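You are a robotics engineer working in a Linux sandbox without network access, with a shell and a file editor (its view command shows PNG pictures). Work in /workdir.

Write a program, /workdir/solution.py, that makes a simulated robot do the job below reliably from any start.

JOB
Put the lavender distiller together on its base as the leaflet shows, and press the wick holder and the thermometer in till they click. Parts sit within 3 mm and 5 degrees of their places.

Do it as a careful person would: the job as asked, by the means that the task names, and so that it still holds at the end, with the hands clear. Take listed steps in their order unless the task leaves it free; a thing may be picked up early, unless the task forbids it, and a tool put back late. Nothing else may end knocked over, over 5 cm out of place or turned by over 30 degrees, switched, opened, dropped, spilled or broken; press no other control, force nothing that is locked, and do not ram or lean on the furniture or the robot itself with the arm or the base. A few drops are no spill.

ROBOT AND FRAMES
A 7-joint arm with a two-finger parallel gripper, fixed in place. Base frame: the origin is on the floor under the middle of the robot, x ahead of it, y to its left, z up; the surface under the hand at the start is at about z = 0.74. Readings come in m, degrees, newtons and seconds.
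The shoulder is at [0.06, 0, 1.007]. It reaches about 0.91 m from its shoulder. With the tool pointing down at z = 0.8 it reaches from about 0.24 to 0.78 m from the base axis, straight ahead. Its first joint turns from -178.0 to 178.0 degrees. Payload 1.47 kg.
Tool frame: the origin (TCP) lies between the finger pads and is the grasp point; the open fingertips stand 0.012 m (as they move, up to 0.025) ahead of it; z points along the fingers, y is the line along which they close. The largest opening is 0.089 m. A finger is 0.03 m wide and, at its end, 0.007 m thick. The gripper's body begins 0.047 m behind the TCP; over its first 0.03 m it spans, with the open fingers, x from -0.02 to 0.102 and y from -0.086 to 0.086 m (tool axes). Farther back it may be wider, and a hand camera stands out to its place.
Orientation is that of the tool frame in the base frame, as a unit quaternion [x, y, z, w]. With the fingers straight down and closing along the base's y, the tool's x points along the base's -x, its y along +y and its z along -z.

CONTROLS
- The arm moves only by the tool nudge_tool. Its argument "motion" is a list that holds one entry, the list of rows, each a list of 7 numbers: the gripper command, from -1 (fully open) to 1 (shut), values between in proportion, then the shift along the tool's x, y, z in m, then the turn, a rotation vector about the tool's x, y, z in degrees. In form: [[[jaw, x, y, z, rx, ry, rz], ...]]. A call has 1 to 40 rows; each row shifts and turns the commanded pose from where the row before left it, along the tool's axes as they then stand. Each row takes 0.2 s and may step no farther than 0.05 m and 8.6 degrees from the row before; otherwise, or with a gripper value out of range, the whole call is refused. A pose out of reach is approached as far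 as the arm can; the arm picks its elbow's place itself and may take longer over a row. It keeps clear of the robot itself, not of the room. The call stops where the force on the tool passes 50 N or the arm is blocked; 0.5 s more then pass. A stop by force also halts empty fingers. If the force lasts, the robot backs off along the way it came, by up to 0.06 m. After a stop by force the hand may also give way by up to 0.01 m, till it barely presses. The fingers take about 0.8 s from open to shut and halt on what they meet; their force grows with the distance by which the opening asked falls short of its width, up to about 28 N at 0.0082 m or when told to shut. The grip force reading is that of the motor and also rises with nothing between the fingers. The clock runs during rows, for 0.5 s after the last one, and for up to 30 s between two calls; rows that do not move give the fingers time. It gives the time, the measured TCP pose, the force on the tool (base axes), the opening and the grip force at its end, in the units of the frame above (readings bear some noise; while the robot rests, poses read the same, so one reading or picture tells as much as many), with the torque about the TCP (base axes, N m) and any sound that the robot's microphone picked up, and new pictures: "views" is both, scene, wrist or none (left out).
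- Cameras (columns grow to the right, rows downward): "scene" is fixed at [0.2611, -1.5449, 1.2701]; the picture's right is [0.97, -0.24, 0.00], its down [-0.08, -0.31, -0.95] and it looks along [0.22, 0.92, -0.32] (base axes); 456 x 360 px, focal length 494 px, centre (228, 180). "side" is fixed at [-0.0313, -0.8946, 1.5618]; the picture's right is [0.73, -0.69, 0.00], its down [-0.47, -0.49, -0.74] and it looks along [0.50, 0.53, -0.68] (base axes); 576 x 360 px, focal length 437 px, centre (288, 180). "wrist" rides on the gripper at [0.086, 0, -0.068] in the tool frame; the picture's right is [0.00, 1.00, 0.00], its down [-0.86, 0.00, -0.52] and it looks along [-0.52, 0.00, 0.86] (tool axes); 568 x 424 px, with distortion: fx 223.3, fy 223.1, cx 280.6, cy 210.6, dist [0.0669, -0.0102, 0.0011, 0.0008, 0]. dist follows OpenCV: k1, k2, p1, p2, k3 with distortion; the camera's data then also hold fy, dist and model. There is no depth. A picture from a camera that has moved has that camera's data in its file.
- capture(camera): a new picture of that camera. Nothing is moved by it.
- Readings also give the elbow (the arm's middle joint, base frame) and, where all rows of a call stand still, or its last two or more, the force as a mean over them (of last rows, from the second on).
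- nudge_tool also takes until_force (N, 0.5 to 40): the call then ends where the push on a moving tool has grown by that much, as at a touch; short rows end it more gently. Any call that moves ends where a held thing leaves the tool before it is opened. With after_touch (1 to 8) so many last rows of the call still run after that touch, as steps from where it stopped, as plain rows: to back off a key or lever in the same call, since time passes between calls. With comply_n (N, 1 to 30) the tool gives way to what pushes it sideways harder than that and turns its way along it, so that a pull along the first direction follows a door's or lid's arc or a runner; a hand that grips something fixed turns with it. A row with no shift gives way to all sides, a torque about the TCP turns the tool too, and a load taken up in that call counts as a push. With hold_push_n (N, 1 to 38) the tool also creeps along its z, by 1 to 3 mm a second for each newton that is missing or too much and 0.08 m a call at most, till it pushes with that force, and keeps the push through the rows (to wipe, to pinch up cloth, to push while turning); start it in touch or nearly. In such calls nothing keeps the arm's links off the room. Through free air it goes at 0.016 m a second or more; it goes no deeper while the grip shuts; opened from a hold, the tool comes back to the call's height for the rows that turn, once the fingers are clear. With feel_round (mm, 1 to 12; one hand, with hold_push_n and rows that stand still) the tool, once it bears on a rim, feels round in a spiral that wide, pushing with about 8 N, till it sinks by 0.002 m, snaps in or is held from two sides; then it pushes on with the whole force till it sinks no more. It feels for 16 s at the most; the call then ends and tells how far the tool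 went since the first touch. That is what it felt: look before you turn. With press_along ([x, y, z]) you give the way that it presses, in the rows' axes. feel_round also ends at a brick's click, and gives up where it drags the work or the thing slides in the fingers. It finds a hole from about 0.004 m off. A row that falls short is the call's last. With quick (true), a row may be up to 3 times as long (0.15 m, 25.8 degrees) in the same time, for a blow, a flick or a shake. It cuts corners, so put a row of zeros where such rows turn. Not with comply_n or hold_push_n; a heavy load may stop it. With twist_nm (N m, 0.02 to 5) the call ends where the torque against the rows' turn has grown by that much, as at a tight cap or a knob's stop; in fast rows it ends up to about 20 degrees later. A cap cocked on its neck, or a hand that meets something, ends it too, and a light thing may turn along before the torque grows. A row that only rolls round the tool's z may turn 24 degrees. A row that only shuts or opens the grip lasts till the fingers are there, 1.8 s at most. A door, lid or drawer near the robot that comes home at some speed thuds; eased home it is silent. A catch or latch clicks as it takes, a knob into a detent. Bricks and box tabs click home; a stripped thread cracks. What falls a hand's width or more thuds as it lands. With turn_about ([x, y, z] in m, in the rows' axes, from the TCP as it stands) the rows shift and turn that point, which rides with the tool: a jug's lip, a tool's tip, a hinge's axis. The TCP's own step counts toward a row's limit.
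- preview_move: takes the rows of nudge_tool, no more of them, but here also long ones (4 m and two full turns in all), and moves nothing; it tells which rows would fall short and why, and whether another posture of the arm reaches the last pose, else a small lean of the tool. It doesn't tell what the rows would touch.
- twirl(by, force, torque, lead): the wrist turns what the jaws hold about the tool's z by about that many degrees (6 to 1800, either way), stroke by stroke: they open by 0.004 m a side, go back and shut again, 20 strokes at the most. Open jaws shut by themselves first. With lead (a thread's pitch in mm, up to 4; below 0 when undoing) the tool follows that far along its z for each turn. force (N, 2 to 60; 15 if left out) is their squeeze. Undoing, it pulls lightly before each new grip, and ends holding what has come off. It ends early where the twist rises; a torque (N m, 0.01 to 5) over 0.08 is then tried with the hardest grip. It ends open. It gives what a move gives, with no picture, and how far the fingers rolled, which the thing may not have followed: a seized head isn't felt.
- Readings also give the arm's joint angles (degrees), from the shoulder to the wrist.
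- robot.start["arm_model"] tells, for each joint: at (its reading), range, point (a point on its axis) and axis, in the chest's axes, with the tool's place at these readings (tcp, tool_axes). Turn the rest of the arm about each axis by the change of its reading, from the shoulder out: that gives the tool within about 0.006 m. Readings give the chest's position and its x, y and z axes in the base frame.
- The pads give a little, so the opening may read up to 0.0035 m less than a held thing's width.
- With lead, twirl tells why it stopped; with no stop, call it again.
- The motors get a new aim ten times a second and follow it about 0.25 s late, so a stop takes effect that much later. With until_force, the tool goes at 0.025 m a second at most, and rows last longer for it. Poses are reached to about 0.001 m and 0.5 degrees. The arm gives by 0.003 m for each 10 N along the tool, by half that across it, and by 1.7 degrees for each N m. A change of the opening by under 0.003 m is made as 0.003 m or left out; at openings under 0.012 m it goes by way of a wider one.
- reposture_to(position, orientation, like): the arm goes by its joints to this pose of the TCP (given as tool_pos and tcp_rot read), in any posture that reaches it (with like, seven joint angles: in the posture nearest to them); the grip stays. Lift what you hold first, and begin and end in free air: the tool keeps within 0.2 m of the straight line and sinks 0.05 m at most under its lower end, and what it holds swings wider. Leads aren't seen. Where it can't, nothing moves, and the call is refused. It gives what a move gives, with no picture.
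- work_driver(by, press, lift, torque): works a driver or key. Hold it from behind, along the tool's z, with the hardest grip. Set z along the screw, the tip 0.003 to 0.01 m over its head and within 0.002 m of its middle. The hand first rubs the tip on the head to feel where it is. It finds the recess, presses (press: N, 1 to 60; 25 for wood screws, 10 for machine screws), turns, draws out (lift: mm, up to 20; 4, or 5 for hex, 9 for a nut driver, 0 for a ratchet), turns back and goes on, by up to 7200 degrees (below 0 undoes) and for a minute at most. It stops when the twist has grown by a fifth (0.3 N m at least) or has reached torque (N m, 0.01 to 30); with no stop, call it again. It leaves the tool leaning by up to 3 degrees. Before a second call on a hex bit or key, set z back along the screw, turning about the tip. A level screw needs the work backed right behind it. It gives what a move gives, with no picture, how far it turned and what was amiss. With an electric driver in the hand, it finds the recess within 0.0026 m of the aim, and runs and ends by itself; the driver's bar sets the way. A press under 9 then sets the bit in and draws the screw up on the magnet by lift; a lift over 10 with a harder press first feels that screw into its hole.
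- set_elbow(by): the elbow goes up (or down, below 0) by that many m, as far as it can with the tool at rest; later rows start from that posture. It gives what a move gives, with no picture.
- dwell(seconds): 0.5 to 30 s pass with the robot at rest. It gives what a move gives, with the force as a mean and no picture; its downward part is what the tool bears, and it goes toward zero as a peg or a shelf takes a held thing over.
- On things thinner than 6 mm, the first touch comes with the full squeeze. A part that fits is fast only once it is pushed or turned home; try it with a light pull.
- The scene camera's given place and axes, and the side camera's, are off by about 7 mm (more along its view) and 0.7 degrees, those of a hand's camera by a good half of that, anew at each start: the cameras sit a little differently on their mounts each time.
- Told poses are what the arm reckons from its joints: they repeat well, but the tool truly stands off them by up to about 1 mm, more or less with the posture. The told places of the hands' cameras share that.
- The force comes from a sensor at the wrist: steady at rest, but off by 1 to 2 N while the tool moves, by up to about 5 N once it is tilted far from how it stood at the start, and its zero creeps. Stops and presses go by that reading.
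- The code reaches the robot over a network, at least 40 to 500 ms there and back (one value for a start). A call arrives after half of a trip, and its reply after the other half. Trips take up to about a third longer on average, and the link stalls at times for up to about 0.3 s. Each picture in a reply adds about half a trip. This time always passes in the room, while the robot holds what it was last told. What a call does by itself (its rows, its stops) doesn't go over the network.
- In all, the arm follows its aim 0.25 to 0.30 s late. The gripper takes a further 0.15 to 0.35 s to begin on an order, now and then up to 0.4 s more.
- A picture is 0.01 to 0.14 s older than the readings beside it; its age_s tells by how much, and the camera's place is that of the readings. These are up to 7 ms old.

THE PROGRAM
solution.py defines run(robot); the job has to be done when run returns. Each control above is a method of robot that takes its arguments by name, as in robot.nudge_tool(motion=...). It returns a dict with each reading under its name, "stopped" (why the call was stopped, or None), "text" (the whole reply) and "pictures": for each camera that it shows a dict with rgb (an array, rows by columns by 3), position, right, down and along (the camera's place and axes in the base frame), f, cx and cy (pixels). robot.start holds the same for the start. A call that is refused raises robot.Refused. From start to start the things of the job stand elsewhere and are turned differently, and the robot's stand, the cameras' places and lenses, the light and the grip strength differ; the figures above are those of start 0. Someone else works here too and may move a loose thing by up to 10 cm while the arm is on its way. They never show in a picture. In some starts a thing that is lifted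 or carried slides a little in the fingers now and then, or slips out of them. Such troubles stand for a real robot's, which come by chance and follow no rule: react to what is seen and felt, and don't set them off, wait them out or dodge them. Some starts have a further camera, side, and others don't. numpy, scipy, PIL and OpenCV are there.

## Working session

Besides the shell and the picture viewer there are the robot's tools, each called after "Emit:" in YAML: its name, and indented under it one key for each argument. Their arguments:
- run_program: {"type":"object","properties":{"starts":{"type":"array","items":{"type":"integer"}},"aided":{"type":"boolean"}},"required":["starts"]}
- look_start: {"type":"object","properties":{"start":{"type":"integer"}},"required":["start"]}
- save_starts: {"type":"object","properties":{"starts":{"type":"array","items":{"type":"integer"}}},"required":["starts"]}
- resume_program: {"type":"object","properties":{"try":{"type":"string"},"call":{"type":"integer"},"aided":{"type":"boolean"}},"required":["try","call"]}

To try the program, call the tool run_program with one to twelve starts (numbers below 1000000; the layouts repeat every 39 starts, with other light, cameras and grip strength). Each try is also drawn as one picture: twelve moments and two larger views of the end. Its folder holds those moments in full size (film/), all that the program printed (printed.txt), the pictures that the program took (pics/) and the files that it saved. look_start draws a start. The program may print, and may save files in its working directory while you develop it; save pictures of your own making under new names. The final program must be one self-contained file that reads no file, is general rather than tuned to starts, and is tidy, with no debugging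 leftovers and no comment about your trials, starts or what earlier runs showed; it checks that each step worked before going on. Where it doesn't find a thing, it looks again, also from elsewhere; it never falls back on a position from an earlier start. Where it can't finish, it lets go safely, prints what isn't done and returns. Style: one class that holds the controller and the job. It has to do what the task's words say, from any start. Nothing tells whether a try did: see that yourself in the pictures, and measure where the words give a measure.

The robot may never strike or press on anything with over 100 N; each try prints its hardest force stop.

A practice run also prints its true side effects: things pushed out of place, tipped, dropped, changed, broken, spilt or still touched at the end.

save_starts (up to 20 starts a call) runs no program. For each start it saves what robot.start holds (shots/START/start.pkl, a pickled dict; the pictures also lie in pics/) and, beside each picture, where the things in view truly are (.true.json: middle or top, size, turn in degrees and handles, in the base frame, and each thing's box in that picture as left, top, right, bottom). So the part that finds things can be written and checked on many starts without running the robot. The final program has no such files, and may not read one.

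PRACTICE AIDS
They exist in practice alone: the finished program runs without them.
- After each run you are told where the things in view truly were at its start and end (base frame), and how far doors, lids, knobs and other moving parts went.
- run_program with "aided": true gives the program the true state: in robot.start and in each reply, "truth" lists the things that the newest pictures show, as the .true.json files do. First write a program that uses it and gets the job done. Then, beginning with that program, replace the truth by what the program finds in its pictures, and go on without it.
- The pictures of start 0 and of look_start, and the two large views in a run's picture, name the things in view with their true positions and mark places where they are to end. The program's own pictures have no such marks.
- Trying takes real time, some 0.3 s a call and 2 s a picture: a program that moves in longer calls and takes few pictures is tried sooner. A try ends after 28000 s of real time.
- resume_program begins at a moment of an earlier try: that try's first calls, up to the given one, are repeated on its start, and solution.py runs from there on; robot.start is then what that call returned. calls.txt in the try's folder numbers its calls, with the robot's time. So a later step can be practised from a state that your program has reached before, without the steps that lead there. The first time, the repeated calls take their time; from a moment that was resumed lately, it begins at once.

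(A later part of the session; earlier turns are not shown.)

```bash
cd /workdir/dev; cat p2_job.py p4_see.py
```

```text
# ---------------------------------------------------------------- the job (mm, in the base's frame)

def step(x, z, rims, *guides, click=None):
    """A part's place, the heights above it at which the part may catch on a rim, and the openings that guide it.

    A guide is another part, a point of that part, and the point of this part that belongs over it.
    """
    return SimpleNamespace(place=pose(np.array([x, 0, z]) * MM), rims=np.multiply(rims, MM), click=click,
                           guides=[(on, np.multiply(at, MM), np.multiply(own, MM)) for on, at, own in guides])


def onto(name, x=0, z=0):
    return name, (x, 0, z), (0, 0, 0)


def snap_fit(pushes, face, gap):
    """The pushes (N) that a part takes while held, and the face and the gap for the fingertips to press it by."""
    return SimpleNamespace(pushes=pushes, face=face * MM, gap=gap * MM)


STEPS = {
    'burner': step(-75, 16, [5], onto('base', x=-75)),
    'flask': step(75, 16, [5], onto('base', x=75)),
    'wick holder': step(-75, 37, [8.5], onto('burner', z=29), click=snap_fit((), 17.6, 10)),
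    'funnel': step(75, 60, [11], onto('flask', z=56)),
    'pot': step(-75, 66, [6], onto('base', x=-75)),
    'stand': step(75, 16, [12], onto('base', x=75)),
    'sieve': step(-75, 138.7, [12], onto('pot', z=85)),
    'bucket': step(75, 112, [5], onto('stand', z=102)),
    'column': step(-75, 142, [9], onto('pot', z=85)),
    'worm': step(75, 99, [18], onto('bucket', z=8)),
    'basket': step(-75, 166, [12, 50], onto('column', z=72)),
    'lid': step(75, 184.3, [5.5, 30], onto('worm', z=115)),
    'helmet': step(-75, 205.2, [9], onto('column', z=72)),
    'swan neck': step(0, 200.2, [14], ('helmet', (0, 0, 70), (-75, 0, 0)), ('worm', (0, 0, 115), (75, 0, 0))),
    'thermometer': step(25.5, 280.5, [10], onto('swan neck', x=25.5, z=90), click=snap_fit((18, 26), 51.5, 0)),
}
FIXTURES = ('leaflet', 'base', 'rack', 'cradle')
SMALL = ('flask', 'funnel', 'sieve', 'wick holder', 'thermometer')
TINY = ('wick holder',)
IN_HOLDER = {'thermometer': 10 * MM, 'swan neck': 6 * MM}
SYMMETRY = {'stand': 3, 'swan neck': 1, 'base': 1, 'rack': 2, 'cradle': 1, 'leaflet': 1}
TOP_HEAVY = ('worm', 'funnel', 'thermometer', 'swan neck')
TOPPLING = {'funnel': 95, 'sieve': 50, 'lid': 77}
TAKING, SNUG, LEAVING = 0.014, 0.007, 0.006
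STRIDES = np.array([40, 40, 45, 45, 60, 60, 100])
FEELING = [polar(r * MM, 360 * k / n + 10 * r) for r, n in ((0, 1), (1.2, 6), (2.4, 9), (3.8, 12)) for k in range(n)]
SPINS = np.array([turn('z', a) for a in range(0, 360, 15)])


@lru_cache(None)
def stances(name):
    """The poses in which a thing may be found around the origin, in groups that differ by a turn of under 180."""
    ways, groups = [grounded(name, np.eye(4))] if name in FIXTURES else rests(name), []
    on_rack = [raised(ways[1], SHAPES['rack'][0].points[1, 2])] if name == 'thermometer' else []
    leaning = [grounded(name, turn('y', a) @ ways[1]) for a in (-45, -20, 15, 35, 65)] if name == 'stand' else []
    for T in (raised(ways[0], IN_HOLDER.get(name, 0)), *ways[1:], *on_rack, *leaning):
        span = 360 / SYMMETRY.get(name, 360) if abs(T[2, 2]) > 0.99 else 360
        turns = np.arange(0, span, min(np.degrees(0.008 / extent(name)), 20))
        groups += np.array_split(np.array([turn('z', a) @ T for a in turns]), 1 + (span > 180))
    return groups


def zone(width, low, high, frame=np.eye(4), pitches=(-90, *range(-72, 73, 8), 90), cost=0.0, rolls=False, extra=()):
    """A stretch of a part that the fingers may take: its width, and its ends along the z of its frame.

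    A style of holding it is the tool's pitch, and how far aside and how deep the stretch lies between the pads.
    """
    anchor = max((low + high) / 2, high - 9)
    frame = frame @ pose(UP * anchor * MM)
    return SimpleNamespace(width=width * MM, line=(np.arange(low, high, 0.5) - anchor) * MM, cost=cost, firm=True,
                           styles=[*product(pitches, (0, -4, 4, -7, 7, -10, 10), (2.5, 4, 6, 9, 12, 18)), *extra],
                           frames=frame @ SPINS if rolls else SPINS @ frame)


def belly(width, low, high):
    """Grips from any side on a wide stretch of a part, for when it has fallen over."""
    return SimpleNamespace(width=width * MM, line=spaced(low - high, high - low, 1) / 2 * MM, cost=2.5, firm=True,
                           styles=list(product(range(-180, 180, 15), (0, -8, 8), (4, 11))),
                           frames=SPINS @ pose(UP * (low + high) / 2 * MM))


def underside(width, low, high):
    """Grips on a stretch from below, for when the part lies upside down."""
    return zone(width, -high, -low, turn('x', 180), cost=2.5)


def leg(radius, low, high):
    """Grips on any of three legs. The part swings in such a grip, so it can only be laid down from there."""
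    stretch = belly(6, low, high)
    stretch.firm = False
    stretch.frames = np.array([turn('z', a) @ pose(polar(radius, 0, (low + high) / 2) * MM) @ spin
                               for a in (90, 210, 330) for spin in SPINS[::3]])
    return stretch


def faces(inner, outer, low, high):
    """Grips on a ring by its two faces, between its three legs."""
    stretch = zone(high - low, inner, outer, pose(UP * (low + high) / 2 * MM) @ turn('x', 90), [0], cost=3)
    stretch.styles = [style for style in stretch.styles if style[1] == 0]
    stretch.frames = np.array([turn('z', a + b) @ stretch.frames[0] for a in (0, 120, 240) for b in np.linspace(-27, 27, 8)])
    return stretch


def wall(inner, outer, low, high):
    """Grips across the rim of a hollow part. The inner finger bears with both its edges, evenly about the axis."""
    for side, pitch, under in product((-1, 1), range(-40, 41, 8), (6, 12, 18)):
        cos, sin, _ = polar(1, abs(pitch))
        front, back = -max(under - (high - low), 0) * sin / cos, -(under * sin + 30) / cos
        width = outer - np.sqrt(inner ** 2 - ((front - back) / 2) ** 2)
        ahead, below = (front + back) / 2 + 15 * cos, min((high - low) / 2, 9) - under - 15 * sin
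        style = pitch, -np.sign(pitch) * (ahead * cos - below * sin), -(ahead * sin + below * cos)
        if under + 30 * sin < 34 * cos:
            yield zone(width, low, high, pose((0, side * (outer - width / 2) * MM, 0)), (), extra=[style])


def slantwise(name, slant):
    """A grip right across a lying part, with the fingers closing at a slant to its section."""
    frame = turn('x', slant) @ turn('y', 90)
    points = apply(inv(frame), cloud(name))
    a, b = [points[np.abs(points[:, 1] - end(points[:, 1])) < 0.0002].mean(0) for end in (np.min, np.max)]
    stretch = zone((b - a)[1] / MM, -3, 3, frame @ pose((a + b) / 2 * [1, 1, 0]), range(-24, 25, 12), cost=2)
    stretch.styles = [style for style in stretch.styles if abs(style[1]) < 8]
    return stretch


ZONES = {
    'burner': [zone(18, 21, 29), belly(43.2, 0, 16)],
    'flask': [zone(18, 43, 56), belly(35.6, 0, 30)],
    'wick holder': [zone(18, 8.3, 17.6, extra=[(68, -2.3, 2.2), (-22, -7.5, 3.8)]), belly(18, 8.3, 17.6),
                    *[slantwise('wick holder', slant) for slant in (-68, -48, -27, 27, 48, 68, 90)]],
    'funnel': [zone(34, 24, 31.2), belly(34, 24, 31.2), underside(8.2, 0, 11)],
    'pot': [zone(55.2, 70, 85), belly(55.2, 70, 85)],
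    'stand': [*wall(35.1, 47.6, 92, 102), faces(35.8, 47.6, 92, 102), leg(42.8, 45, 85)],
    'sieve': [zone(12, 3, 21), belly(47.6, -1, 3.3)],
    'bucket': [*wall(39, 41.9, 30, 77.6), zone(77.6, 20, 34.5, pose(UP * 38.8 * MM) @ turn('x', 90), [0], cost=3),
               belly(84.4, 10, 26)],
    'column': [zone(56, 56, 72), belly(55.2, 6, 14)],
    'worm': [zone(20.6, 98, 115), zone(54.2, 32, 62, pitches=[-90, -70, 70, 90])],
    'basket': [zone(12, 39, 56), belly(36.6, 0, 30)],
    'lid': [zone(32, 9, 21.7), belly(85.8, 5, 9.3)],
    'helmet': [zone(20.8, 53, 69.7), belly(76, 24, 31)],
    'swan neck': [zone(9.6, -14, 9, pose((-5 * MM, 0, 86.7 * MM)) @ turn('y', -64), range(-144, 145, 8), rolls=True)],
    'thermometer': [zone(12.4, 22, 51.5)],
}


@lru_cache(None)
def grasps(name):
    """All ways to hold a part. Each has the tool's pose in the part's frame for every spin about the axis."""
    found = []
    for stretch in ZONES[name]:
        fingers = finger_boxes(stretch.width + 0.003, stretch.width + 0.012)
        for pitch, aside, deep in np.multiply(stretch.styles, (1, MM, MM)):
            x, z = aside + stretch.line * np.sin(np.radians(pitch)), deep + stretch.line * np.cos(np.radians(pitch))
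            z = z[(np.abs(x) < 0.014) & (z > 0.0007)]
            tools = stretch.frames @ turn('y', -pitch) @ DOWN @ pose((-aside, 0, deep - tip(stretch.width)))
            if len(z) >= 8 and box_gap(fingers[[0, 1, 3, 4]], apply(inv(tools[0]), cloud(name))) > 0.0009:
                cost = stretch.cost + 16 / min(len(z), 32) + (aside / 0.012) ** 2 + 0.005 / z.max()
                found.append(SimpleNamespace(cost=cost, tools=tools, width=stretch.width, depth=z.max(),
                                             firm=stretch.firm))
    return found


def lean_cost(name, tools, opening):
    """The cost of the tools' lean. The fingers should close about level, except on the swan neck's tube."""
    lean, slope = np.degrees(np.arccos(np.clip(-tools[:, 2, 2], -1, 1))), np.abs(tools[:, 2, 1])
    lowest = tools[:, 2, 3] + tools[:, 2, 2] * tip(opening) - np.abs(tools[:, 2, :2]) @ [0.015, opening / 2 + 0.007]
    steepest, price = {'wick holder': (0.14, 1), 'swan neck': (1, 1)}.get(name, (0.55, 12))
    return np.where((slope <= steepest) & (lean < 75) & (lowest > TABLE - 0.003), (lean / 30) ** 2 + price * slope ** 2, np.inf)


def gate(name, T, tool, opening):
    """The pose from which the hand slides in to a grip along its fingers, where the part bars the way from above."""
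    fingers, points = finger_boxes(opening, opening), apply(T, cloud(name))
    least = min(box_gap(fingers, apply(inv(tool), points)) - 0.001, 0.002)
    for back in np.arange(0, 0.07, 0.015):
        entry = tool @ pose(UP * -back)
        if all(box_gap(fingers, apply(inv(raised(entry, h)), points)) > least for h in np.arange(0, 0.1, 0.005)):
            return entry @ pose(UP * -0.01 * (back > 0))
    return entry


# ---------------------------------------------------------------- heights above the floor, seen from above

CELL, CORNER, CELLS = 0.002, np.array([-0.4, -1.15]), np.array([760, 1150])
VOXEL = np.array([0.004, 0.004, 0.008])


def cells(points, size=1):
    index = np.clip(((points[..., :2] - CORNER) / (CELL * size)).astype(int), 0, CELLS // size - 1)
    return index[..., 0], index[..., 1]


def disc(radius):
    return cv2.getStructuringElement(cv2.MORPH_ELLIPSE, (2 * radius + 1,) * 2)


def height_maps(points, lowest=TABLE):
    """The tops of the points, widened by what fingers, hand and arm each have to keep from them."""
    top = np.full(CELLS, lowest, np.float32)
    np.maximum.at(top, cells(points), points[:, 2])
    near = cv2.dilate(top, disc(7))
    return SimpleNamespace(tight=cv2.dilate(top, np.ones((3, 3))), near=near,
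                           loose=np.maximum(cv2.dilate(near, disc(6)), TABLE + HEADROOM),
                           arm=cv2.dilate(near, np.ones((41, 41))))


def depth_in(heights, poses, points):
    """For each pose: how far each of the points lies under the heights."""
    world = np.swapaxes(poses[:, :3, :3] @ points.T + poses[:, :3, 3:], 1, 2)
    return heights[cells(world)] - world[..., 2]


def table_top(pictures):
    """The cells, five times as coarse, that the green table covers within the arm's reach."""
    points = np.stack([*np.meshgrid(*map(np.arange, CELLS // 5), indexing='ij'), np.zeros(CELLS // 5)], -1)
    points, votes = (points + 0.5) * 5 * CELL * [1, 1, 0] + [*CORNER, TABLE], 0
    for picture in pictures:
        lens, vote = make_lens(picture), np.where(greenish(tints(picture['rgb'])), 3, -2)
        vote[[0, -1]] = vote[:, [0, -1]] = 0
        votes = votes + vote[pixel_index(lens, project(lens, apply(inv(camera_pose(picture)), points)))]
    green = cv2.morphologyEx(np.uint8((votes > 0) & (norm(points[..., :2], axis=2) < 1.2)), cv2.MORPH_OPEN, disc(1))
    patches, top = cv2.findContours(green, cv2.RETR_EXTERNAL, cv2.CHAIN_APPROX_SIMPLE)[0], np.zeros_like(green)
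    if patches:
        cv2.fillConvexPoly(top, cv2.convexHull(max(patches, key=cv2.contourArea)), 1)
    return top > 0


class Trouble(Exception):
    """A step did not work out, and may be tried again."""


class Lost(Exception):
    """The job cannot go on."""

    # ------------------------------------------------------------ seeing

    def look(self):
        """Takes a picture with the hand's camera. The edges of a soft camera are brought to a common strength."""
        self.call('capture', camera='wrist')
        picture, width = self.state['pictures']['wrist'], self.state['gripper_width']
        told = camera_pose(picture)
        fingers = apply(inv(told @ self.eye) @ self.tool, corners(finger_boxes(width, width)))
        usable, tint = ~cover(self.lens, fingers, 3) & (self.lens.rays[..., 1] < 0.74), tints(picture['rgb'])
        usable[:3] = usable[:, :3] = usable[:, -3:] = False
        if np.count_nonzero(greenish(tint)) > 5000:
            self.table_tint = np.median(tint[greenish(tint)], axis=0)
        belief = beliefs(np.float32(tint - self.table_tint))
        image = cv2.GaussianBlur(np.sqrt(picture['rgb'].astype(np.float32) + 4), (0, 0), 0.6)
        self.crispness.append(np.percentile(norm(np.dstack([image[1:, 1:] - image[:-1, 1:],
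                                                            image[1:, 1:] - image[1:, :-1]]), axis=2), 99))
        image *= np.clip(4.6 / np.median(self.crispness[:10]), 1, 1.7)
        return SimpleNamespace(picture=picture, told=told, tool=self.tool, usable=usable, image=image,
                               belief=belief, ground=belief[:, :2].max(1), telling=usable.ravel(),
                               load={self.load: self.tool @ self.held} if self.load else {})

    def in_front(self, name, view, rays):
        """How far along the rays of a view the first known thing other than the named one is met."""
        origin, first = (view.told @ self.eye)[:3, 3], np.full(len(rays), np.inf)
        for other, T in {**self.at, **view.load}.items():
            if other != name:
                near = norm(np.cross(unit(rays), apply(T, middle(other)) - origin), axis=1) < extent(other)
                if near.any():
                    first[near] = np.minimum(first[near], cast(SHAPES[other], T, origin, rays[near])[0])
        return first

    def visible_outline(self, name, T, view):
        """Points and tangents, in a thing's frame, of the edges that a view should show of it."""
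        camera, pieces = view.told @ self.eye, []
        distance = norm(apply(T, middle(name)) - camera[:3, 3])
        for solid in SHAPES[name]:
            if distance < solid.sharp:
                eye = apply(inv(T @ solid.frame), camera[:3, 3])
                points, tangents, normals = outline(solid, eye, 2.5 * distance / self.lens.f[0])
                R = solid.frame[:3, :3]
                pieces.append((apply(solid.frame, points), tangents @ R.T, normals @ R.T))
        points, tangents, normals = [np.vstack(column) for column in zip(*pieces)]
        rays = apply(T, points + 0.0004 * normals) - camera[:3, 3]
        seen = np.flatnonzero(view.usable[pixel_index(self.lens, project(self.lens, rays @ camera[:3, :3]))])
        first = np.minimum(cast(SHAPES[name], T, camera[:3, 3], rays[seen])[0], self.in_front(name, view, rays[seen]))
        return points[seen[first > 0.999]], tangents[seen[first > 0.999]]

    def fit(self, name, start, views, spread, frame=None, reaches=(6, 4, 3, 2, 2), calibrate=False):
        """Fits a thing's outline to the edges in some views. Gives its pose and the share of the outline found.

        spread tells how far it may be off, in mm and degrees, along and about the axes of frame.
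        """
        frame = pose(apply(start, middle(name))) if frame is None else frame
        pivot, axes = frame[:3, 3], frame[:3, :3]
        spread = np.r_[spread, np.repeat([4, 0.6] if calibrate else [1e-4, 1e-4], 3)]
        spread = np.r_[spread * np.tile(np.repeat([MM, np.pi / 180], 3), 2), [0.0003] * 3 * len(views)]
        x, T = np.zeros(len(spread)), start
        if calibrate:
            x[6:12] = *self.eye[:3, 3], *Rotation.from_matrix(self.eye[:3, :3]).as_rotvec()
        for round_, reach in enumerate(reaches):
            if round_ % 2 == 0:
                outlines = [self.visible_outline(name, T, view) for view in views]
            normal, pull, found = np.diag(spread ** -2), -x / spread ** 2, []
            for k, (view, (points, tangents)) in enumerate(zip(views, outlines)):
                if len(points) < 5:
                    continue
                camera = shifted(view.told @ self.eye, x[12 + 3 * k:15 + 3 * k])
                world, R = apply(T, points), camera[:3, :3]
                local = apply(inv(camera), world)
                pixels = project(self.lens, local)
                slopes = (project(self.lens, local[:, None] + 1e-5 * np.eye(3)) - pixels[:, None]) / 1e-5
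                across = unit(np.einsum('ni,nij->nj', tangents @ T[:3, :3].T @ R, slopes))[:, ::-1] * [1, -1]
                offset, weight = find_edges(view.image, pixels, across, reach)
                slope = np.einsum('nij,nj->ni', slopes, across)
                J = np.zeros((len(points), len(x)))
                J[:, :12] = np.hstack([slope @ R.T @ axes, np.cross(world - pivot, slope @ R.T) @ axes,
                                       -slope, -np.cross(local, slope)])
                J[:, 12 + 3 * k:15 + 3 * k] = -slope @ R.T
                found.append(weight * np.exp(-offset ** 2 / 1.5))
                weight = weight / (1 + (offset / (0.3 * reach)) ** 2)
                normal, pull = normal + J.T @ (J * weight[:, None]), pull + J.T @ (weight * offset)
            x += np.linalg.solve(normal, pull)
            T = swung(start, pivot, axes @ x[:3], axes @ x[3:6])
            if calibrate:
                self.eye = pose(x[6:9], Rotation.from_rotvec(x[9:12]).as_matrix())
        return T, np.concatenate(found).mean() if found else 0.0

    def vantage(self, point, distance, bearing, lean):
        """A tool pose and posture from which the camera looks at a point, or None. At bearing 0 it is on the far side."""
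        tool = turn('z', heading(point - self.pivots[0]) + bearing) @ turn('y', -lean) @ turn('z', 180) @ DOWN
        camera = tool @ self.mount
        tool[:3, 3] = point - distance * unit(camera[:3, 2] - 0.15 * camera[:3, 1]) - camera[:3, 3]
        tool = raised(tool, max(depth_in(self.maps.loose, tool[None], self.carried()).max() + 0.012, 0))
        postures, good = self.inverse(tool[None])
        return (tool, postures[0]) if good[0] and self.arm_clear(postures)[0] else None

    def views_of(self, point, choices, count):
        """Up to count views of a point, from those of the choices of distance, bearing and lean that work out."""
        views = []
        for choice in choices:
            place = self.vantage(point, *choice) if len(views) < count else None
            if place:
                with suppress(Trouble):
                    self.travel(*place)
                    views.append(self.look())
        return views

    def calibrate(self, survey):
        """Finds how the camera truly sits on the hand, from views of the base from several sides."""
        self.update_maps()
        point, views = apply(self.at['base'], middle('base')), []
        for bearings in ((-110, -80, -50), (0, -20, 20), (110, 80, 50), (155, -155, 130, -130)):
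            views += self.views_of(point, product((0.24, 0.3), bearings, (10, -10, 25, -25, 40, -40)), 1)
        views += self.views_of(point, product((0.22, 0.28), (0, 30, -30), (45, 35)), 1)
        self.align(survey + views)
        for name in list(self.at):
            self.refine(name, survey + views, 2)

    def align(self, views):
        """Fits the base and the camera's place on the hand together."""
        self.at['base'] = self.fit('base', self.at['base'], views, (6, 6, 1, 0.05, 0.05, 3),
                                   reaches=(7, 6, 5, 4, 3, 2, 2), calibrate=True)[0]

    def settle(self, name, T, views, loose):
        """Fits a thing that rests about at T, off by about loose mm, to the views that show it largest."""
        frame, swing = pose(apply(T, middle(name))), np.degrees(loose * MM / extent(name))
        spin = 8 * loose if name == 'worm' else 0.01
        if abs(T[2, 2]) < 0.9:
            frame, spread = frame @ turn('z', heading(T[:3, 2])), (loose, loose, 0.5, spin, 2, swing)
        else:
            spread = (loose, loose, 0.4, 0.3, 0.3, swing if name in SYMMETRY else spin)
        sizes = np.array([self.size_in(name, T, view) for view in views])
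        views = [views[k] for k in np.argsort(-sizes)[:5] if sizes[k] > 0]
        reaches = (7, 5, 3, 2, 2) if loose > 1.5 else (3, 2, 2)
        starts = T @ SPINS[::4] if name == 'worm' and loose > 1.5 else [T]
        return max((self.fit(name, start, views, spread, frame, reaches) for start in starts), key=lambda f: f[1])

    def loosened(self, name, T, quality, views):
        """A better fit than a poor one, if the thing turns out to lean on something."""
        if quality < 0.65 and name not in TINY:
            free, better = self.fit(name, T, views, (4, 4, 4, 8, 8, 8), None, (8, 7, 6, 5, 4, 3, 2, 2))
            self.note('swung', name, T, free, quality, better)
            if better > quality + 0.12:
                return free, better
        return T, quality

    def size_in(self, name, T, view):
        """The share of a thing that lies in a view's picture, over its distance."""
        local = apply(inv(view.told @ self.eye) @ T, samples(name)[0])
        return view.usable[pixel_index(self.lens, project(self.lens, local))].mean() / norm(local.mean(0))

    def refine(self, name, views, loose, least=0.31):
        """Corrects where a thing stands, and tells whether it is there: by the share of its outline, and its colours."""
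        T, quality = self.settle(name, self.at[name], views, loose)
        each = self.evidence(name, T, views)[1]
        self.note('refine', name, self.at[name], T, quality, each)
        present = quality > least and each > -0.8 or name in SMALL and each > 2
        if present:
            self.at[name] = T
        return present

    def check_load(self, view):
        """Measures how the load sits between the fingers, where it may have slid down or swung. Gives the slide."""
        name, start, closing = self.load, view.tool @ self.held, view.tool[:3, 1]
        level, pads = unit(np.cross(closing, UP)), apply(view.tool, UP * (tip(self.grasp.width) - self.grasp.depth / 2))
        frame = pose(pads, np.column_stack([level, closing, np.cross(level, closing)]))

        def slide(T):
            return apply(T @ inv(start), pads) - pads

        def likeliest(drops, swings, axis, spread, reaches):
            starts = [swung(start, pads, -frame[:3, 2] * drop * MM, axis * np.radians(swing))
                      for drop, swing in product(drops, swings if axis.any() else [0])]
            fits = [self.fit(name, moved, [view], spread, frame, reaches) for moved in starts]
            return max(((T, share - 12 * max(norm(slide(T)) - 0.002, 0)) for T, share in fits), key=lambda f: f[1])

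        if name in ('stand', 'bucket'):
            spread, axis = (1.5, 0.7, 1.5, 1, 1, 4), frame[:3, 2]
        elif name == 'swan neck':
            spread, axis = (2, 0.4, 2, 2, 3, 1.5), closing
        else:
            hangs = start[2, 2] > 0.97 and name != 'worm'
            spread, axis = (0.4, 0.2, 1.5, 0.3, 0.6 if hangs else 3, 0.4), closing * (not hangs)
        T, quality = self.fit(name, start, [view], np.minimum(spread, (0.4, 0.2, 0.6, 0.3, 0.4, 1)), frame, (3, 2, 2))
        slid, better = likeliest((-1, 2) if quality > 0.6 else range(-1, 15, 3), (0, -4, 4), axis, spread,
                                 (6, 4, 3, 2, 2) if spread[0] > 1 else (4, 3, 2, 2))
        self.note('load', name, self.held, inv(view.tool) @ T, quality, inv(view.tool) @ slid, better, self.grasp)
        if better > max(quality + (0.03 if spread[0] > 1 else 0.1), 0.38):
            T, quality = slid, better
        if quality < 0.52 and name not in SMALL:
            slid, better = likeliest((0, 4, 8), np.arange(-45, 46, 2.5), closing,
                                     np.maximum(spread, (1, 0, 1.5, 0, 2, 0)), (5, 3, 2, 2))
            self.note('swung', name, T, slid, quality, better)
            T = slid if better > quality + 0.1 else T
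        self.held, view.load = inv(view.tool) @ T, {name: T}
        return slide(T) @ view.tool[:3, 2]
```

```bash
cd /workdir/dev; cat p3_arm.py
```

```text
class Distiller:
    """Controls the robot and puts the distiller together."""

    def __init__(self, robot):
        self.robot, self.state = robot, dict(robot.start)
        model, chest = self.state['arm_model'], pose(self.state['chest position'], np.array(self.state['chest axes']).T)
        self.zero, self.limits = np.array(model['at']), np.array(model['range'])
        self.pivots, self.axes = apply(chest, np.array(model['point'])), unit(model['axis'] @ chest[:3, :3].T)
        self.flange = chest @ pose(model['tcp'], np.array(model['tool_axes']).T)
        self.lens, self.eye, self.crispness = make_lens(self.state['pictures']['wrist']), np.eye(4), []
        self.mount = inv(self.tool) @ camera_pose(self.state['pictures']['wrist'])
        self.aim, self.opening, self.heard = self.tool, OPEN, ''
        self.at, self.missed, self.examined, self.done, self.shaken = {}, {}, set(), {}, False
        self.load, self.held, self.grasp, self.origin = None, None, None, None
        self.failed, self.barred = [], []
        self.ground, self.table_tint = table_top(self.state['pictures'].values()), np.array([-0.2, -0.13, 5.1])
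        self.maps = height_maps(np.zeros((1, 3)), TABLE + 0.26)

    # ------------------------------------------------------------ the arm's model

    def forward(self, postures):
        """Tool poses, joint points and joint axes for rows of joint angles."""
        T, points, axes = np.tile(np.eye(4), (len(postures), 1, 1)), [], []
        for pivot, axis, angles in zip(self.pivots, self.axes, np.radians(postures - self.zero).T):
            points.append(T[:, :3, :3] @ pivot + T[:, :3, 3])
            axes.append(T[:, :3, :3] @ axis)
            R = Rotation.from_rotvec(np.outer(angles, axis)).as_matrix()
            T[:, :3, 3], T[:, :3, :3] = points[-1] - T[:, :3, :3] @ R @ pivot, T[:, :3, :3] @ R
        return T @ self.flange, np.stack(points, 1), np.stack(axes, 1)

    def inverse(self, tools, seeds=None):
        """Postures for tool poses, elbow up or near the seeds, and which of them the arm can take with ease."""
        if seeds is None:
            bearing = heading(tools[:, :3, 3] - 0.2 * tools[:, :3, 2] - self.pivots[0])
            q = np.tile([0.0, 10, 0, 90, 0, 80, 0], (len(tools), 1))
            q[:, 0], q[:, 6] = bearing, (bearing - heading(tools[:, :3, 1]) + 90) % 360 - 180
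        else:
            q = np.array(seeds, float)
        free, busy = [0, 1, 3, 4, 5, 6], np.arange(len(tools))
        for _ in range(24):
            T, points, axes = self.forward(q[busy])
            twist = Rotation.from_matrix(tools[busy, :3, :3] @ np.swapaxes(T[:, :3, :3], 1, 2)).as_rotvec()
            error = np.hstack([tools[busy, :3, 3] - T[:, :3, 3], 0.3 * twist])
            J = np.dstack([np.cross(axes, T[:, None, :3, 3] - points), 0.3 * axes])[:, free]
            change = np.degrees(np.linalg.solve(J @ np.swapaxes(J, 1, 2) + 1e-4 * np.eye(6), J @ error[..., None]))[..., 0]
            q[np.ix_(busy, free)] += change / np.maximum(np.abs(change).max(1, keepdims=True) / 25, 1)
            busy = busy[norm(error, axis=1) > 5e-4]
            if not len(busy):
                break
        if seeds is None:
            q = (q + 180) % 360 - 180
        good = ((q > self.limits[:, 0] + 10) & (q < self.limits[:, 1] - 10)).all(1) & (q[:, 3] > 46)
        good &= q[:, 0] < heading(MAST - self.pivots[0, :2]) - 31
        good[busy] = False
        return q, good

    def arm_clear(self, postures):
        """Which postures keep forearm and wrist off the things, and the hand off the arm's column and the stand's mast."""
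        tools, points, axes = self.forward(postures)
        balls = points[:, 4, None] - np.linspace(0, 0.34, 8)[:, None] * axes[:, 4, None]
        hand = np.swapaxes(tools[:, :3, :3] @ corners(body_boxes(OPEN)).reshape(-1, 3).T + tools[:, :3, 3:], 1, 2)
        clear = (balls[..., 2] - 0.07 > self.maps.arm[cells(balls)]).all(1)
        for post, gap in ((self.pivots[0, :2], 0.13), (MAST, 0.09)):
            clear &= norm(np.concatenate([hand, balls[:, :1]], 1)[..., :2] - post, axis=2).min(1) > gap
        for barred in self.barred:
            clear &= np.abs(postures - barred)[:, :6].max(1) > 12
        return clear

    # ------------------------------------------------------------ moving

    @property
    def tool(self):
        return pose(self.state['tool_pos'], Rotation.from_quat(self.state['tcp_rot']).as_matrix())

    @property
    def posture(self):
        return np.array(self.state['joint angles'])

    def call(self, control, **arguments):
        """Runs a control and tells whether it ran to its end."""
        try:
            reply = getattr(self.robot, control)(**arguments)
        except self.robot.Refused as refusal:
            reply = {'stopped': f'{control} was refused: {refusal}'}
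        self.state.update(reply)
        self.heard += str(reply.get('heard', ''))
        if reply['stopped']:
            self.aim = self.tool
        if self.load and self.state['gripper_width'] < max(self.grasp.width - 0.008, 0.001):
            name, self.load = self.load, None
            self.lose(name, self.tool[:3, 3])
            self.shaken = any(norm((self.tool - self.at[other])[:2, 3]) < 0.19 for other in self.done)
            raise Trouble(f'the {name} slipped out of the fingers')
        return not reply['stopped']

    def glide(self, *legs, **options):
        """Moves the tool in straight legs, each a pose and a length of step. Tells whether nothing stopped it."""
        start, rows, jaw = self.aim, [], 1 - 2 * self.opening / OPEN
        for target, stride in legs:
            way, start, self.aim = inv(self.aim) @ target, self.aim, target
            spin = Rotation.from_matrix(way[:3, :3]).as_rotvec(degrees=True)
            n = min(int(max(norm(way[:3, 3]) / stride, norm(spin) / 5)) + 1, 40 // len(legs))
            shifts = Rotation.from_rotvec(np.outer(np.arange(n) / -n, spin), degrees=True).apply(way[:3, 3])
            rows += [[float(x) for x in (jaw, *shift / n, *spin / n)] for shift in shifts]
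        if self.call('nudge_tool', motion=[rows], **options):
            return True
        line = unit((target - start)[:3, 3])
        on_line = shifted(target, line * ((self.tool - target)[:3, 3] @ line))
        if norm((on_line - self.tool)[:3]) < 0.02 and norm((on_line - self.tool)[:3, 3]) < 0.0015:
            self.aim = on_line
        return False

    def set_fingers(self, opening):
        self.opening = min(opening, OPEN)
        self.glide((self.aim, 1))

    def carried(self):
        """Points on the hand and on what it holds, in the tool's frame."""
        hand = hand_points(*[round(self.grasp.width if self.load else self.opening, 3)] * 2)
        return np.vstack([hand, apply(self.held, cloud(self.load, 0.008))]) if self.load else hand

    def update_maps(self, without=None):
        """Maps the things. The next part, while it is not known for sure, may also be stuck over its place."""
        things = [apply(T, cloud(name)) for name, T in self.at.items() if name != without]
        for name in self.left()[:1]:
            if self.done and 'base' in self.at and name not in (*self.examined, without, self.load):
                things.append(apply(raised(self.goal(name), 0.03), cloud(name)))
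        self.maps = height_maps(np.vstack([np.zeros((1, 3))] + things))

    def rise(self):
        """Goes straight up, as far as the arm can, until hand and load are above everything near them."""
        lift = depth_in(self.maps.loose, self.aim[None], self.carried()).max() + 0.012
        if lift > 0.008:
            self.glide((raised(self.aim, min(lift, 0.02)), 0.005), (raised(self.aim, lift), 0.02))

    def above(self, posture, lift):
        """A posture that holds the tool higher, drawn in toward the robot as far as that takes."""
        tool = self.forward(posture[None])[0][0]
        inward = polar(-1, heading(tool[:3, 3] - self.pivots[0]))
        shifts = np.outer([0, 0.03, 0.06, 0.1, 0.15, 0.22], inward) + UP * lift
        q, good = self.inverse(shifted([tool] * len(shifts), shifts), [posture] * len(shifts))
        return q[good.argmax()] if good.any() else posture

    def route(self, end):
        """Postures that lead to the posture end without coming near anything, or None."""
        start, points = self.posture, self.carried()
        for first, last in sorted(product((0, 0.05, 0.11, 0.18, 0.26), repeat=2), key=sum):
            corners_ = [start, self.above(start, first), self.above(end, last), end]
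            path = np.vstack([spaced(a, b, 2.0) for a, b in zip(corners_, corners_[1:])])
            depth = depth_in(self.maps.loose, self.forward(path)[0], points).max(1)
            if (depth <= max(depth[0], depth[-1], -0.005) + 0.003).all() and self.arm_clear(path)[3:].all():
                pieces = [np.linspace(a, b, 1 + int(np.ceil((np.abs(b - a) / STRIDES).max() - 0.02)))[1:]
                          for a, b in zip(corners_, corners_[1:])]
                return np.vstack(pieces)[:-1]
        return None

    def travel(self, target, posture):
        """Takes the tool through free air to a pose."""
        self.rise()
        way = self.route(posture)
        if way is None:
            raise Trouble('there is no free way for the arm')
        for T, q in [*zip(self.forward(way)[0] if len(way) else [], way), (target, posture)]:
            if not self.call('reposture_to', position=T[:3, 3].tolist(), like=q.tolist(),
                             orientation=Rotation.from_matrix(T[:3, :3]).as_quat().tolist()):
                if np.abs(q - self.posture)[:6].max() > 12:
                    self.barred.append(q)
                raise Trouble(f'the arm was stopped: {self.state["stopped"]}')
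            self.aim = T

    # ------------------------------------------------------------ planning

    def stance(self, name, tools, width, play, load, margin=0.0003):
        """For tool poses at which a part is taken or left: cost (infinite if unfit), and pose and posture above."""
        hand = hand_points(width, width + play)
        cost, perches, postures = lean_cost(name, tools, width + play), tools.copy(), np.zeros((len(tools), 7))
        wrists = tools[:, :3, 3] - 0.247 * tools[:, :3, 2]
        k = np.flatnonzero((cost < np.inf) & (norm(wrists - self.pivots[0], axis=1) < 0.712))
        for points in (hand[::23], hand):
            k = k[depth_in(self.maps.tight, tools[k], points).max(1) < -margin]
        fit = np.zeros(len(tools), bool)
        if len(k):
            lift = depth_in(self.maps.loose, tools[k], np.vstack([hand, load])).max(1)
            perches[k] = raised(tools[k], np.maximum(lift + 0.012, 0.03))
            low, fit[k] = self.inverse(tools[k])
            postures[k], good = self.inverse(perches[k], low)
            fit[k] &= good & self.arm_clear(low) & self.arm_clear(postures[k]) & (np.abs(postures[k] - low).max(1) < 50)
            crowded = (depth_in(self.maps.near, tools[k], hand) > -0.004).sum(1)
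            strain = (low[:, 6] / 200) ** 2 + (low[:, 4] / 130) ** 2 + np.exp((46 - postures[k, 3]) / 6)
            cost[k] += np.sqrt(crowded) / 15 + strain
            for failed in self.failed:
                cost[k] += 1.5 * (norm((tools[k] - failed)[:, :3] * [1, 1, 1, 20], axis=(1, 2)) < 0.9)
        return np.where(fit, cost, np.inf), perches, postures

    def match(self, name, sources, targets, taking=TAKING):
        """The easiest way to take a part from one of the poses sources to one of the poses targets, or None."""
        period, best, least = 24 // SYMMETRY.get(name, 24), None, np.inf
        usable = [g for g in grasps(name) if len(sources) and len(targets) and (g.firm or targets[0, 2, 2] < 0.9)]
        bounds = [g.cost + sum(lean_cost(name, ends[0] @ g.tools, g.width + LEAVING).min() for ends in (sources, targets))
                  for g in usable]
        for bound, grasp in sorted(zip(bounds, usable), key=lambda pair: pair[0]):
            if bound >= least - (0.5 if best else 0):
                break
            own, ends = apply(inv(grasp.tools[0]), cloud(name, 0.008)), {}
            sides = [('take', sources, taking), ('leave', targets, LEAVING)]
            for side, poses, play in sorted(sides, key=lambda side: len(side[1])):
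                tools = (poses[:, None] @ grasp.tools).reshape(-1, 4, 4)
                ends[side] = tools, *self.stance(name, tools, grasp.width, play, own)
                if ends[side][1].min() == np.inf:
                    break
            else:
                tools, costs, perches, postures = ends['take']
                onward = ends['leave'][1].reshape(-1, period).min(0)
                total = grasp.cost + (costs.reshape(-1, period) + onward).ravel()
                k = total.argmin()
                if total[k] < least:
                    least = total[k]
                    best = SimpleNamespace(grasp=grasp, source=sources[k // 24], hold=grasp.tools[k % 24],
                                           perch=perches[k], posture=postures[k], targets=targets, opening=grasp.width + taking,
                                           sources=sources[total.reshape(-1, 24).min(1) < least + 4])
        return best

    def spots(self, name, rest, turns, shun=None):
        """Poses for a part in the given rest on free patches of the table, well away from the point shun."""
        points = np.array([polar(r, a, TABLE) for r in np.arange(0.3, 0.64, 0.02) for a in range(-120, 121, 3)])
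        points += self.pivots[0] * [1, 1, 0]
        usable = (clearance(~self.ground)[cells(points, 5)] > 8) & (shun is None or norm(points - shun, axis=1) > 0.22)
        room, chosen = clearance(self.maps.tight > TABLE + 0.002)[cells(points)] * CELL * usable, []
        radius = norm(apply(rest, cloud(name))[:, :2], axis=1).max()
        needed = np.clip(room.max() - 0.02, radius + 0.005, radius + 0.035)
        for k in np.argsort(-room):
            if room[k] > needed and len(chosen) < 24 and all(norm(points[k] - p) > 0.055 for p in chosen):
                chosen.append(points[k])
        poses = [pose(p) @ turn('z', 360 * k / turns) @ rest for p in chosen for k in range(turns)]
        return np.reshape(poses, (-1, 4, 4))

    def sturdy(self, name, move):
        """Those of a move's sources from which it also works if the part lies turned a little."""
        own, costs = apply(inv(move.hold), cloud(name, 0.008)), 0
        for swing in np.radians((-7, 7)):
            tools = np.vstack([swung(T, T[:3, 3], 0, UP * swing) @ move.grasp.tools for T in move.sources])
            costs = costs + self.stance(name, tools, move.grasp.width, TAKING, own)[0].reshape(-1, 24).min(1)
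        return move.sources[costs <= costs.min() + 3]

    def stages(self, name, tilt):
        """Sets of poses that bring a part with some tilt nearer to its place, the best first."""
        yield self.goal(name)[None]
        brink = [grounded(name, turn('y', TOPPLING[name]))] if name in TOPPLING else []
        for rest in sorted(rests(name) + brink, key=lambda T: -T[2, 2]):
            upright = rest[2, 2] > 0.99
            if angle(rest[:3, 2], UP) < tilt - 30 and (name not in TOP_HEAVY if upright else tilt > 100):
                yield self.spots(name, rest, 1 if upright else 12)
        if name == 'swan neck' and tilt > 30 and 'cradle' in self.at:
            yield raised(self.at['cradle'], IN_HOLDER[name])[None]

    def plan(self, name, shun=None):
        """The next move for a part: toward its place, else to a free patch from which it can go on, else None.

        With shun, the part is only to be moved away from that point.
        """
        self.update_maps(without=name)
        here, move = self.at[name][None], None
        tilt = angle(here[0, :3, 2], UP)
        stages, rest = list(self.stages(name, tilt)), grounded(name, here[0])
        for targets, play in product(stages if shun is None else (), (TAKING, SNUG)):
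            move = move or self.match(name, here, targets, play)
        for targets in stages if tilt > 30 or name not in TOP_HEAVY else ():
            later = None if move else self.match(name, self.spots(name, rest, 12, shun), targets)
            for sources, play in product((self.sturdy(name, later), later.sources) if later else (), (TAKING, SNUG)):
                move = move or self.match(name, here, sources, play)
        if move:
            move.final = move.targets is stages[0]
        return move

    def way_out(self, name, hand):
        """The least level shift that takes a part and the hand's points out from under any overhang, or None."""
        own = apply(self.at[name], cloud(name))
        others = cKDTree(np.vstack([apply(T, cloud(other)) for other, T in self.at.items() if other != name]))
        tops, moving = height_maps(others.data).tight, np.vstack([own, hand]) + UP * 0.004

        def covered(heights, shift):
            return np.count_nonzero(heights[cells(own + shift)] > own[:, 2] + 0.026)

        if covered(cv2.erode(tops, np.ones((5, 5))), 0) < 5:
            return np.zeros(3)
        least = others.query(moving)[0].min(initial=0.004) - 0.001
        for length, bearing in product((0.016, 0.024, 0.036, 0.055, 0.08), range(0, 360, 15)):
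            way = np.linspace(0, polar(length, bearing), int(length / 0.003) + 1)
            if not any(covered(tops, shift) for shift in way[-3:]) and others.query(moving + way[:, None])[0].min() > least:
                return way[-1]
        return None

    def goal(self, name):
        """Where a part belongs, given how the parts that take it stand."""
        T, guides = self.at['base'] @ STEPS[name].place, STEPS[name].guides
        pairs = np.array([(apply(self.at[on], at), apply(T, own)) for on, at, own in guides if on in self.at])
        if len(pairs) == 2:
            theirs, ours = heading(pairs[1] - pairs[0])
            T = swung(T, T[:3, 3], 0, UP * np.radians(theirs - ours))
        return shifted(T, (pairs[:, 0] - pairs[:, 1]).mean(0) * [1, 1, 0]) if len(pairs) else T
```

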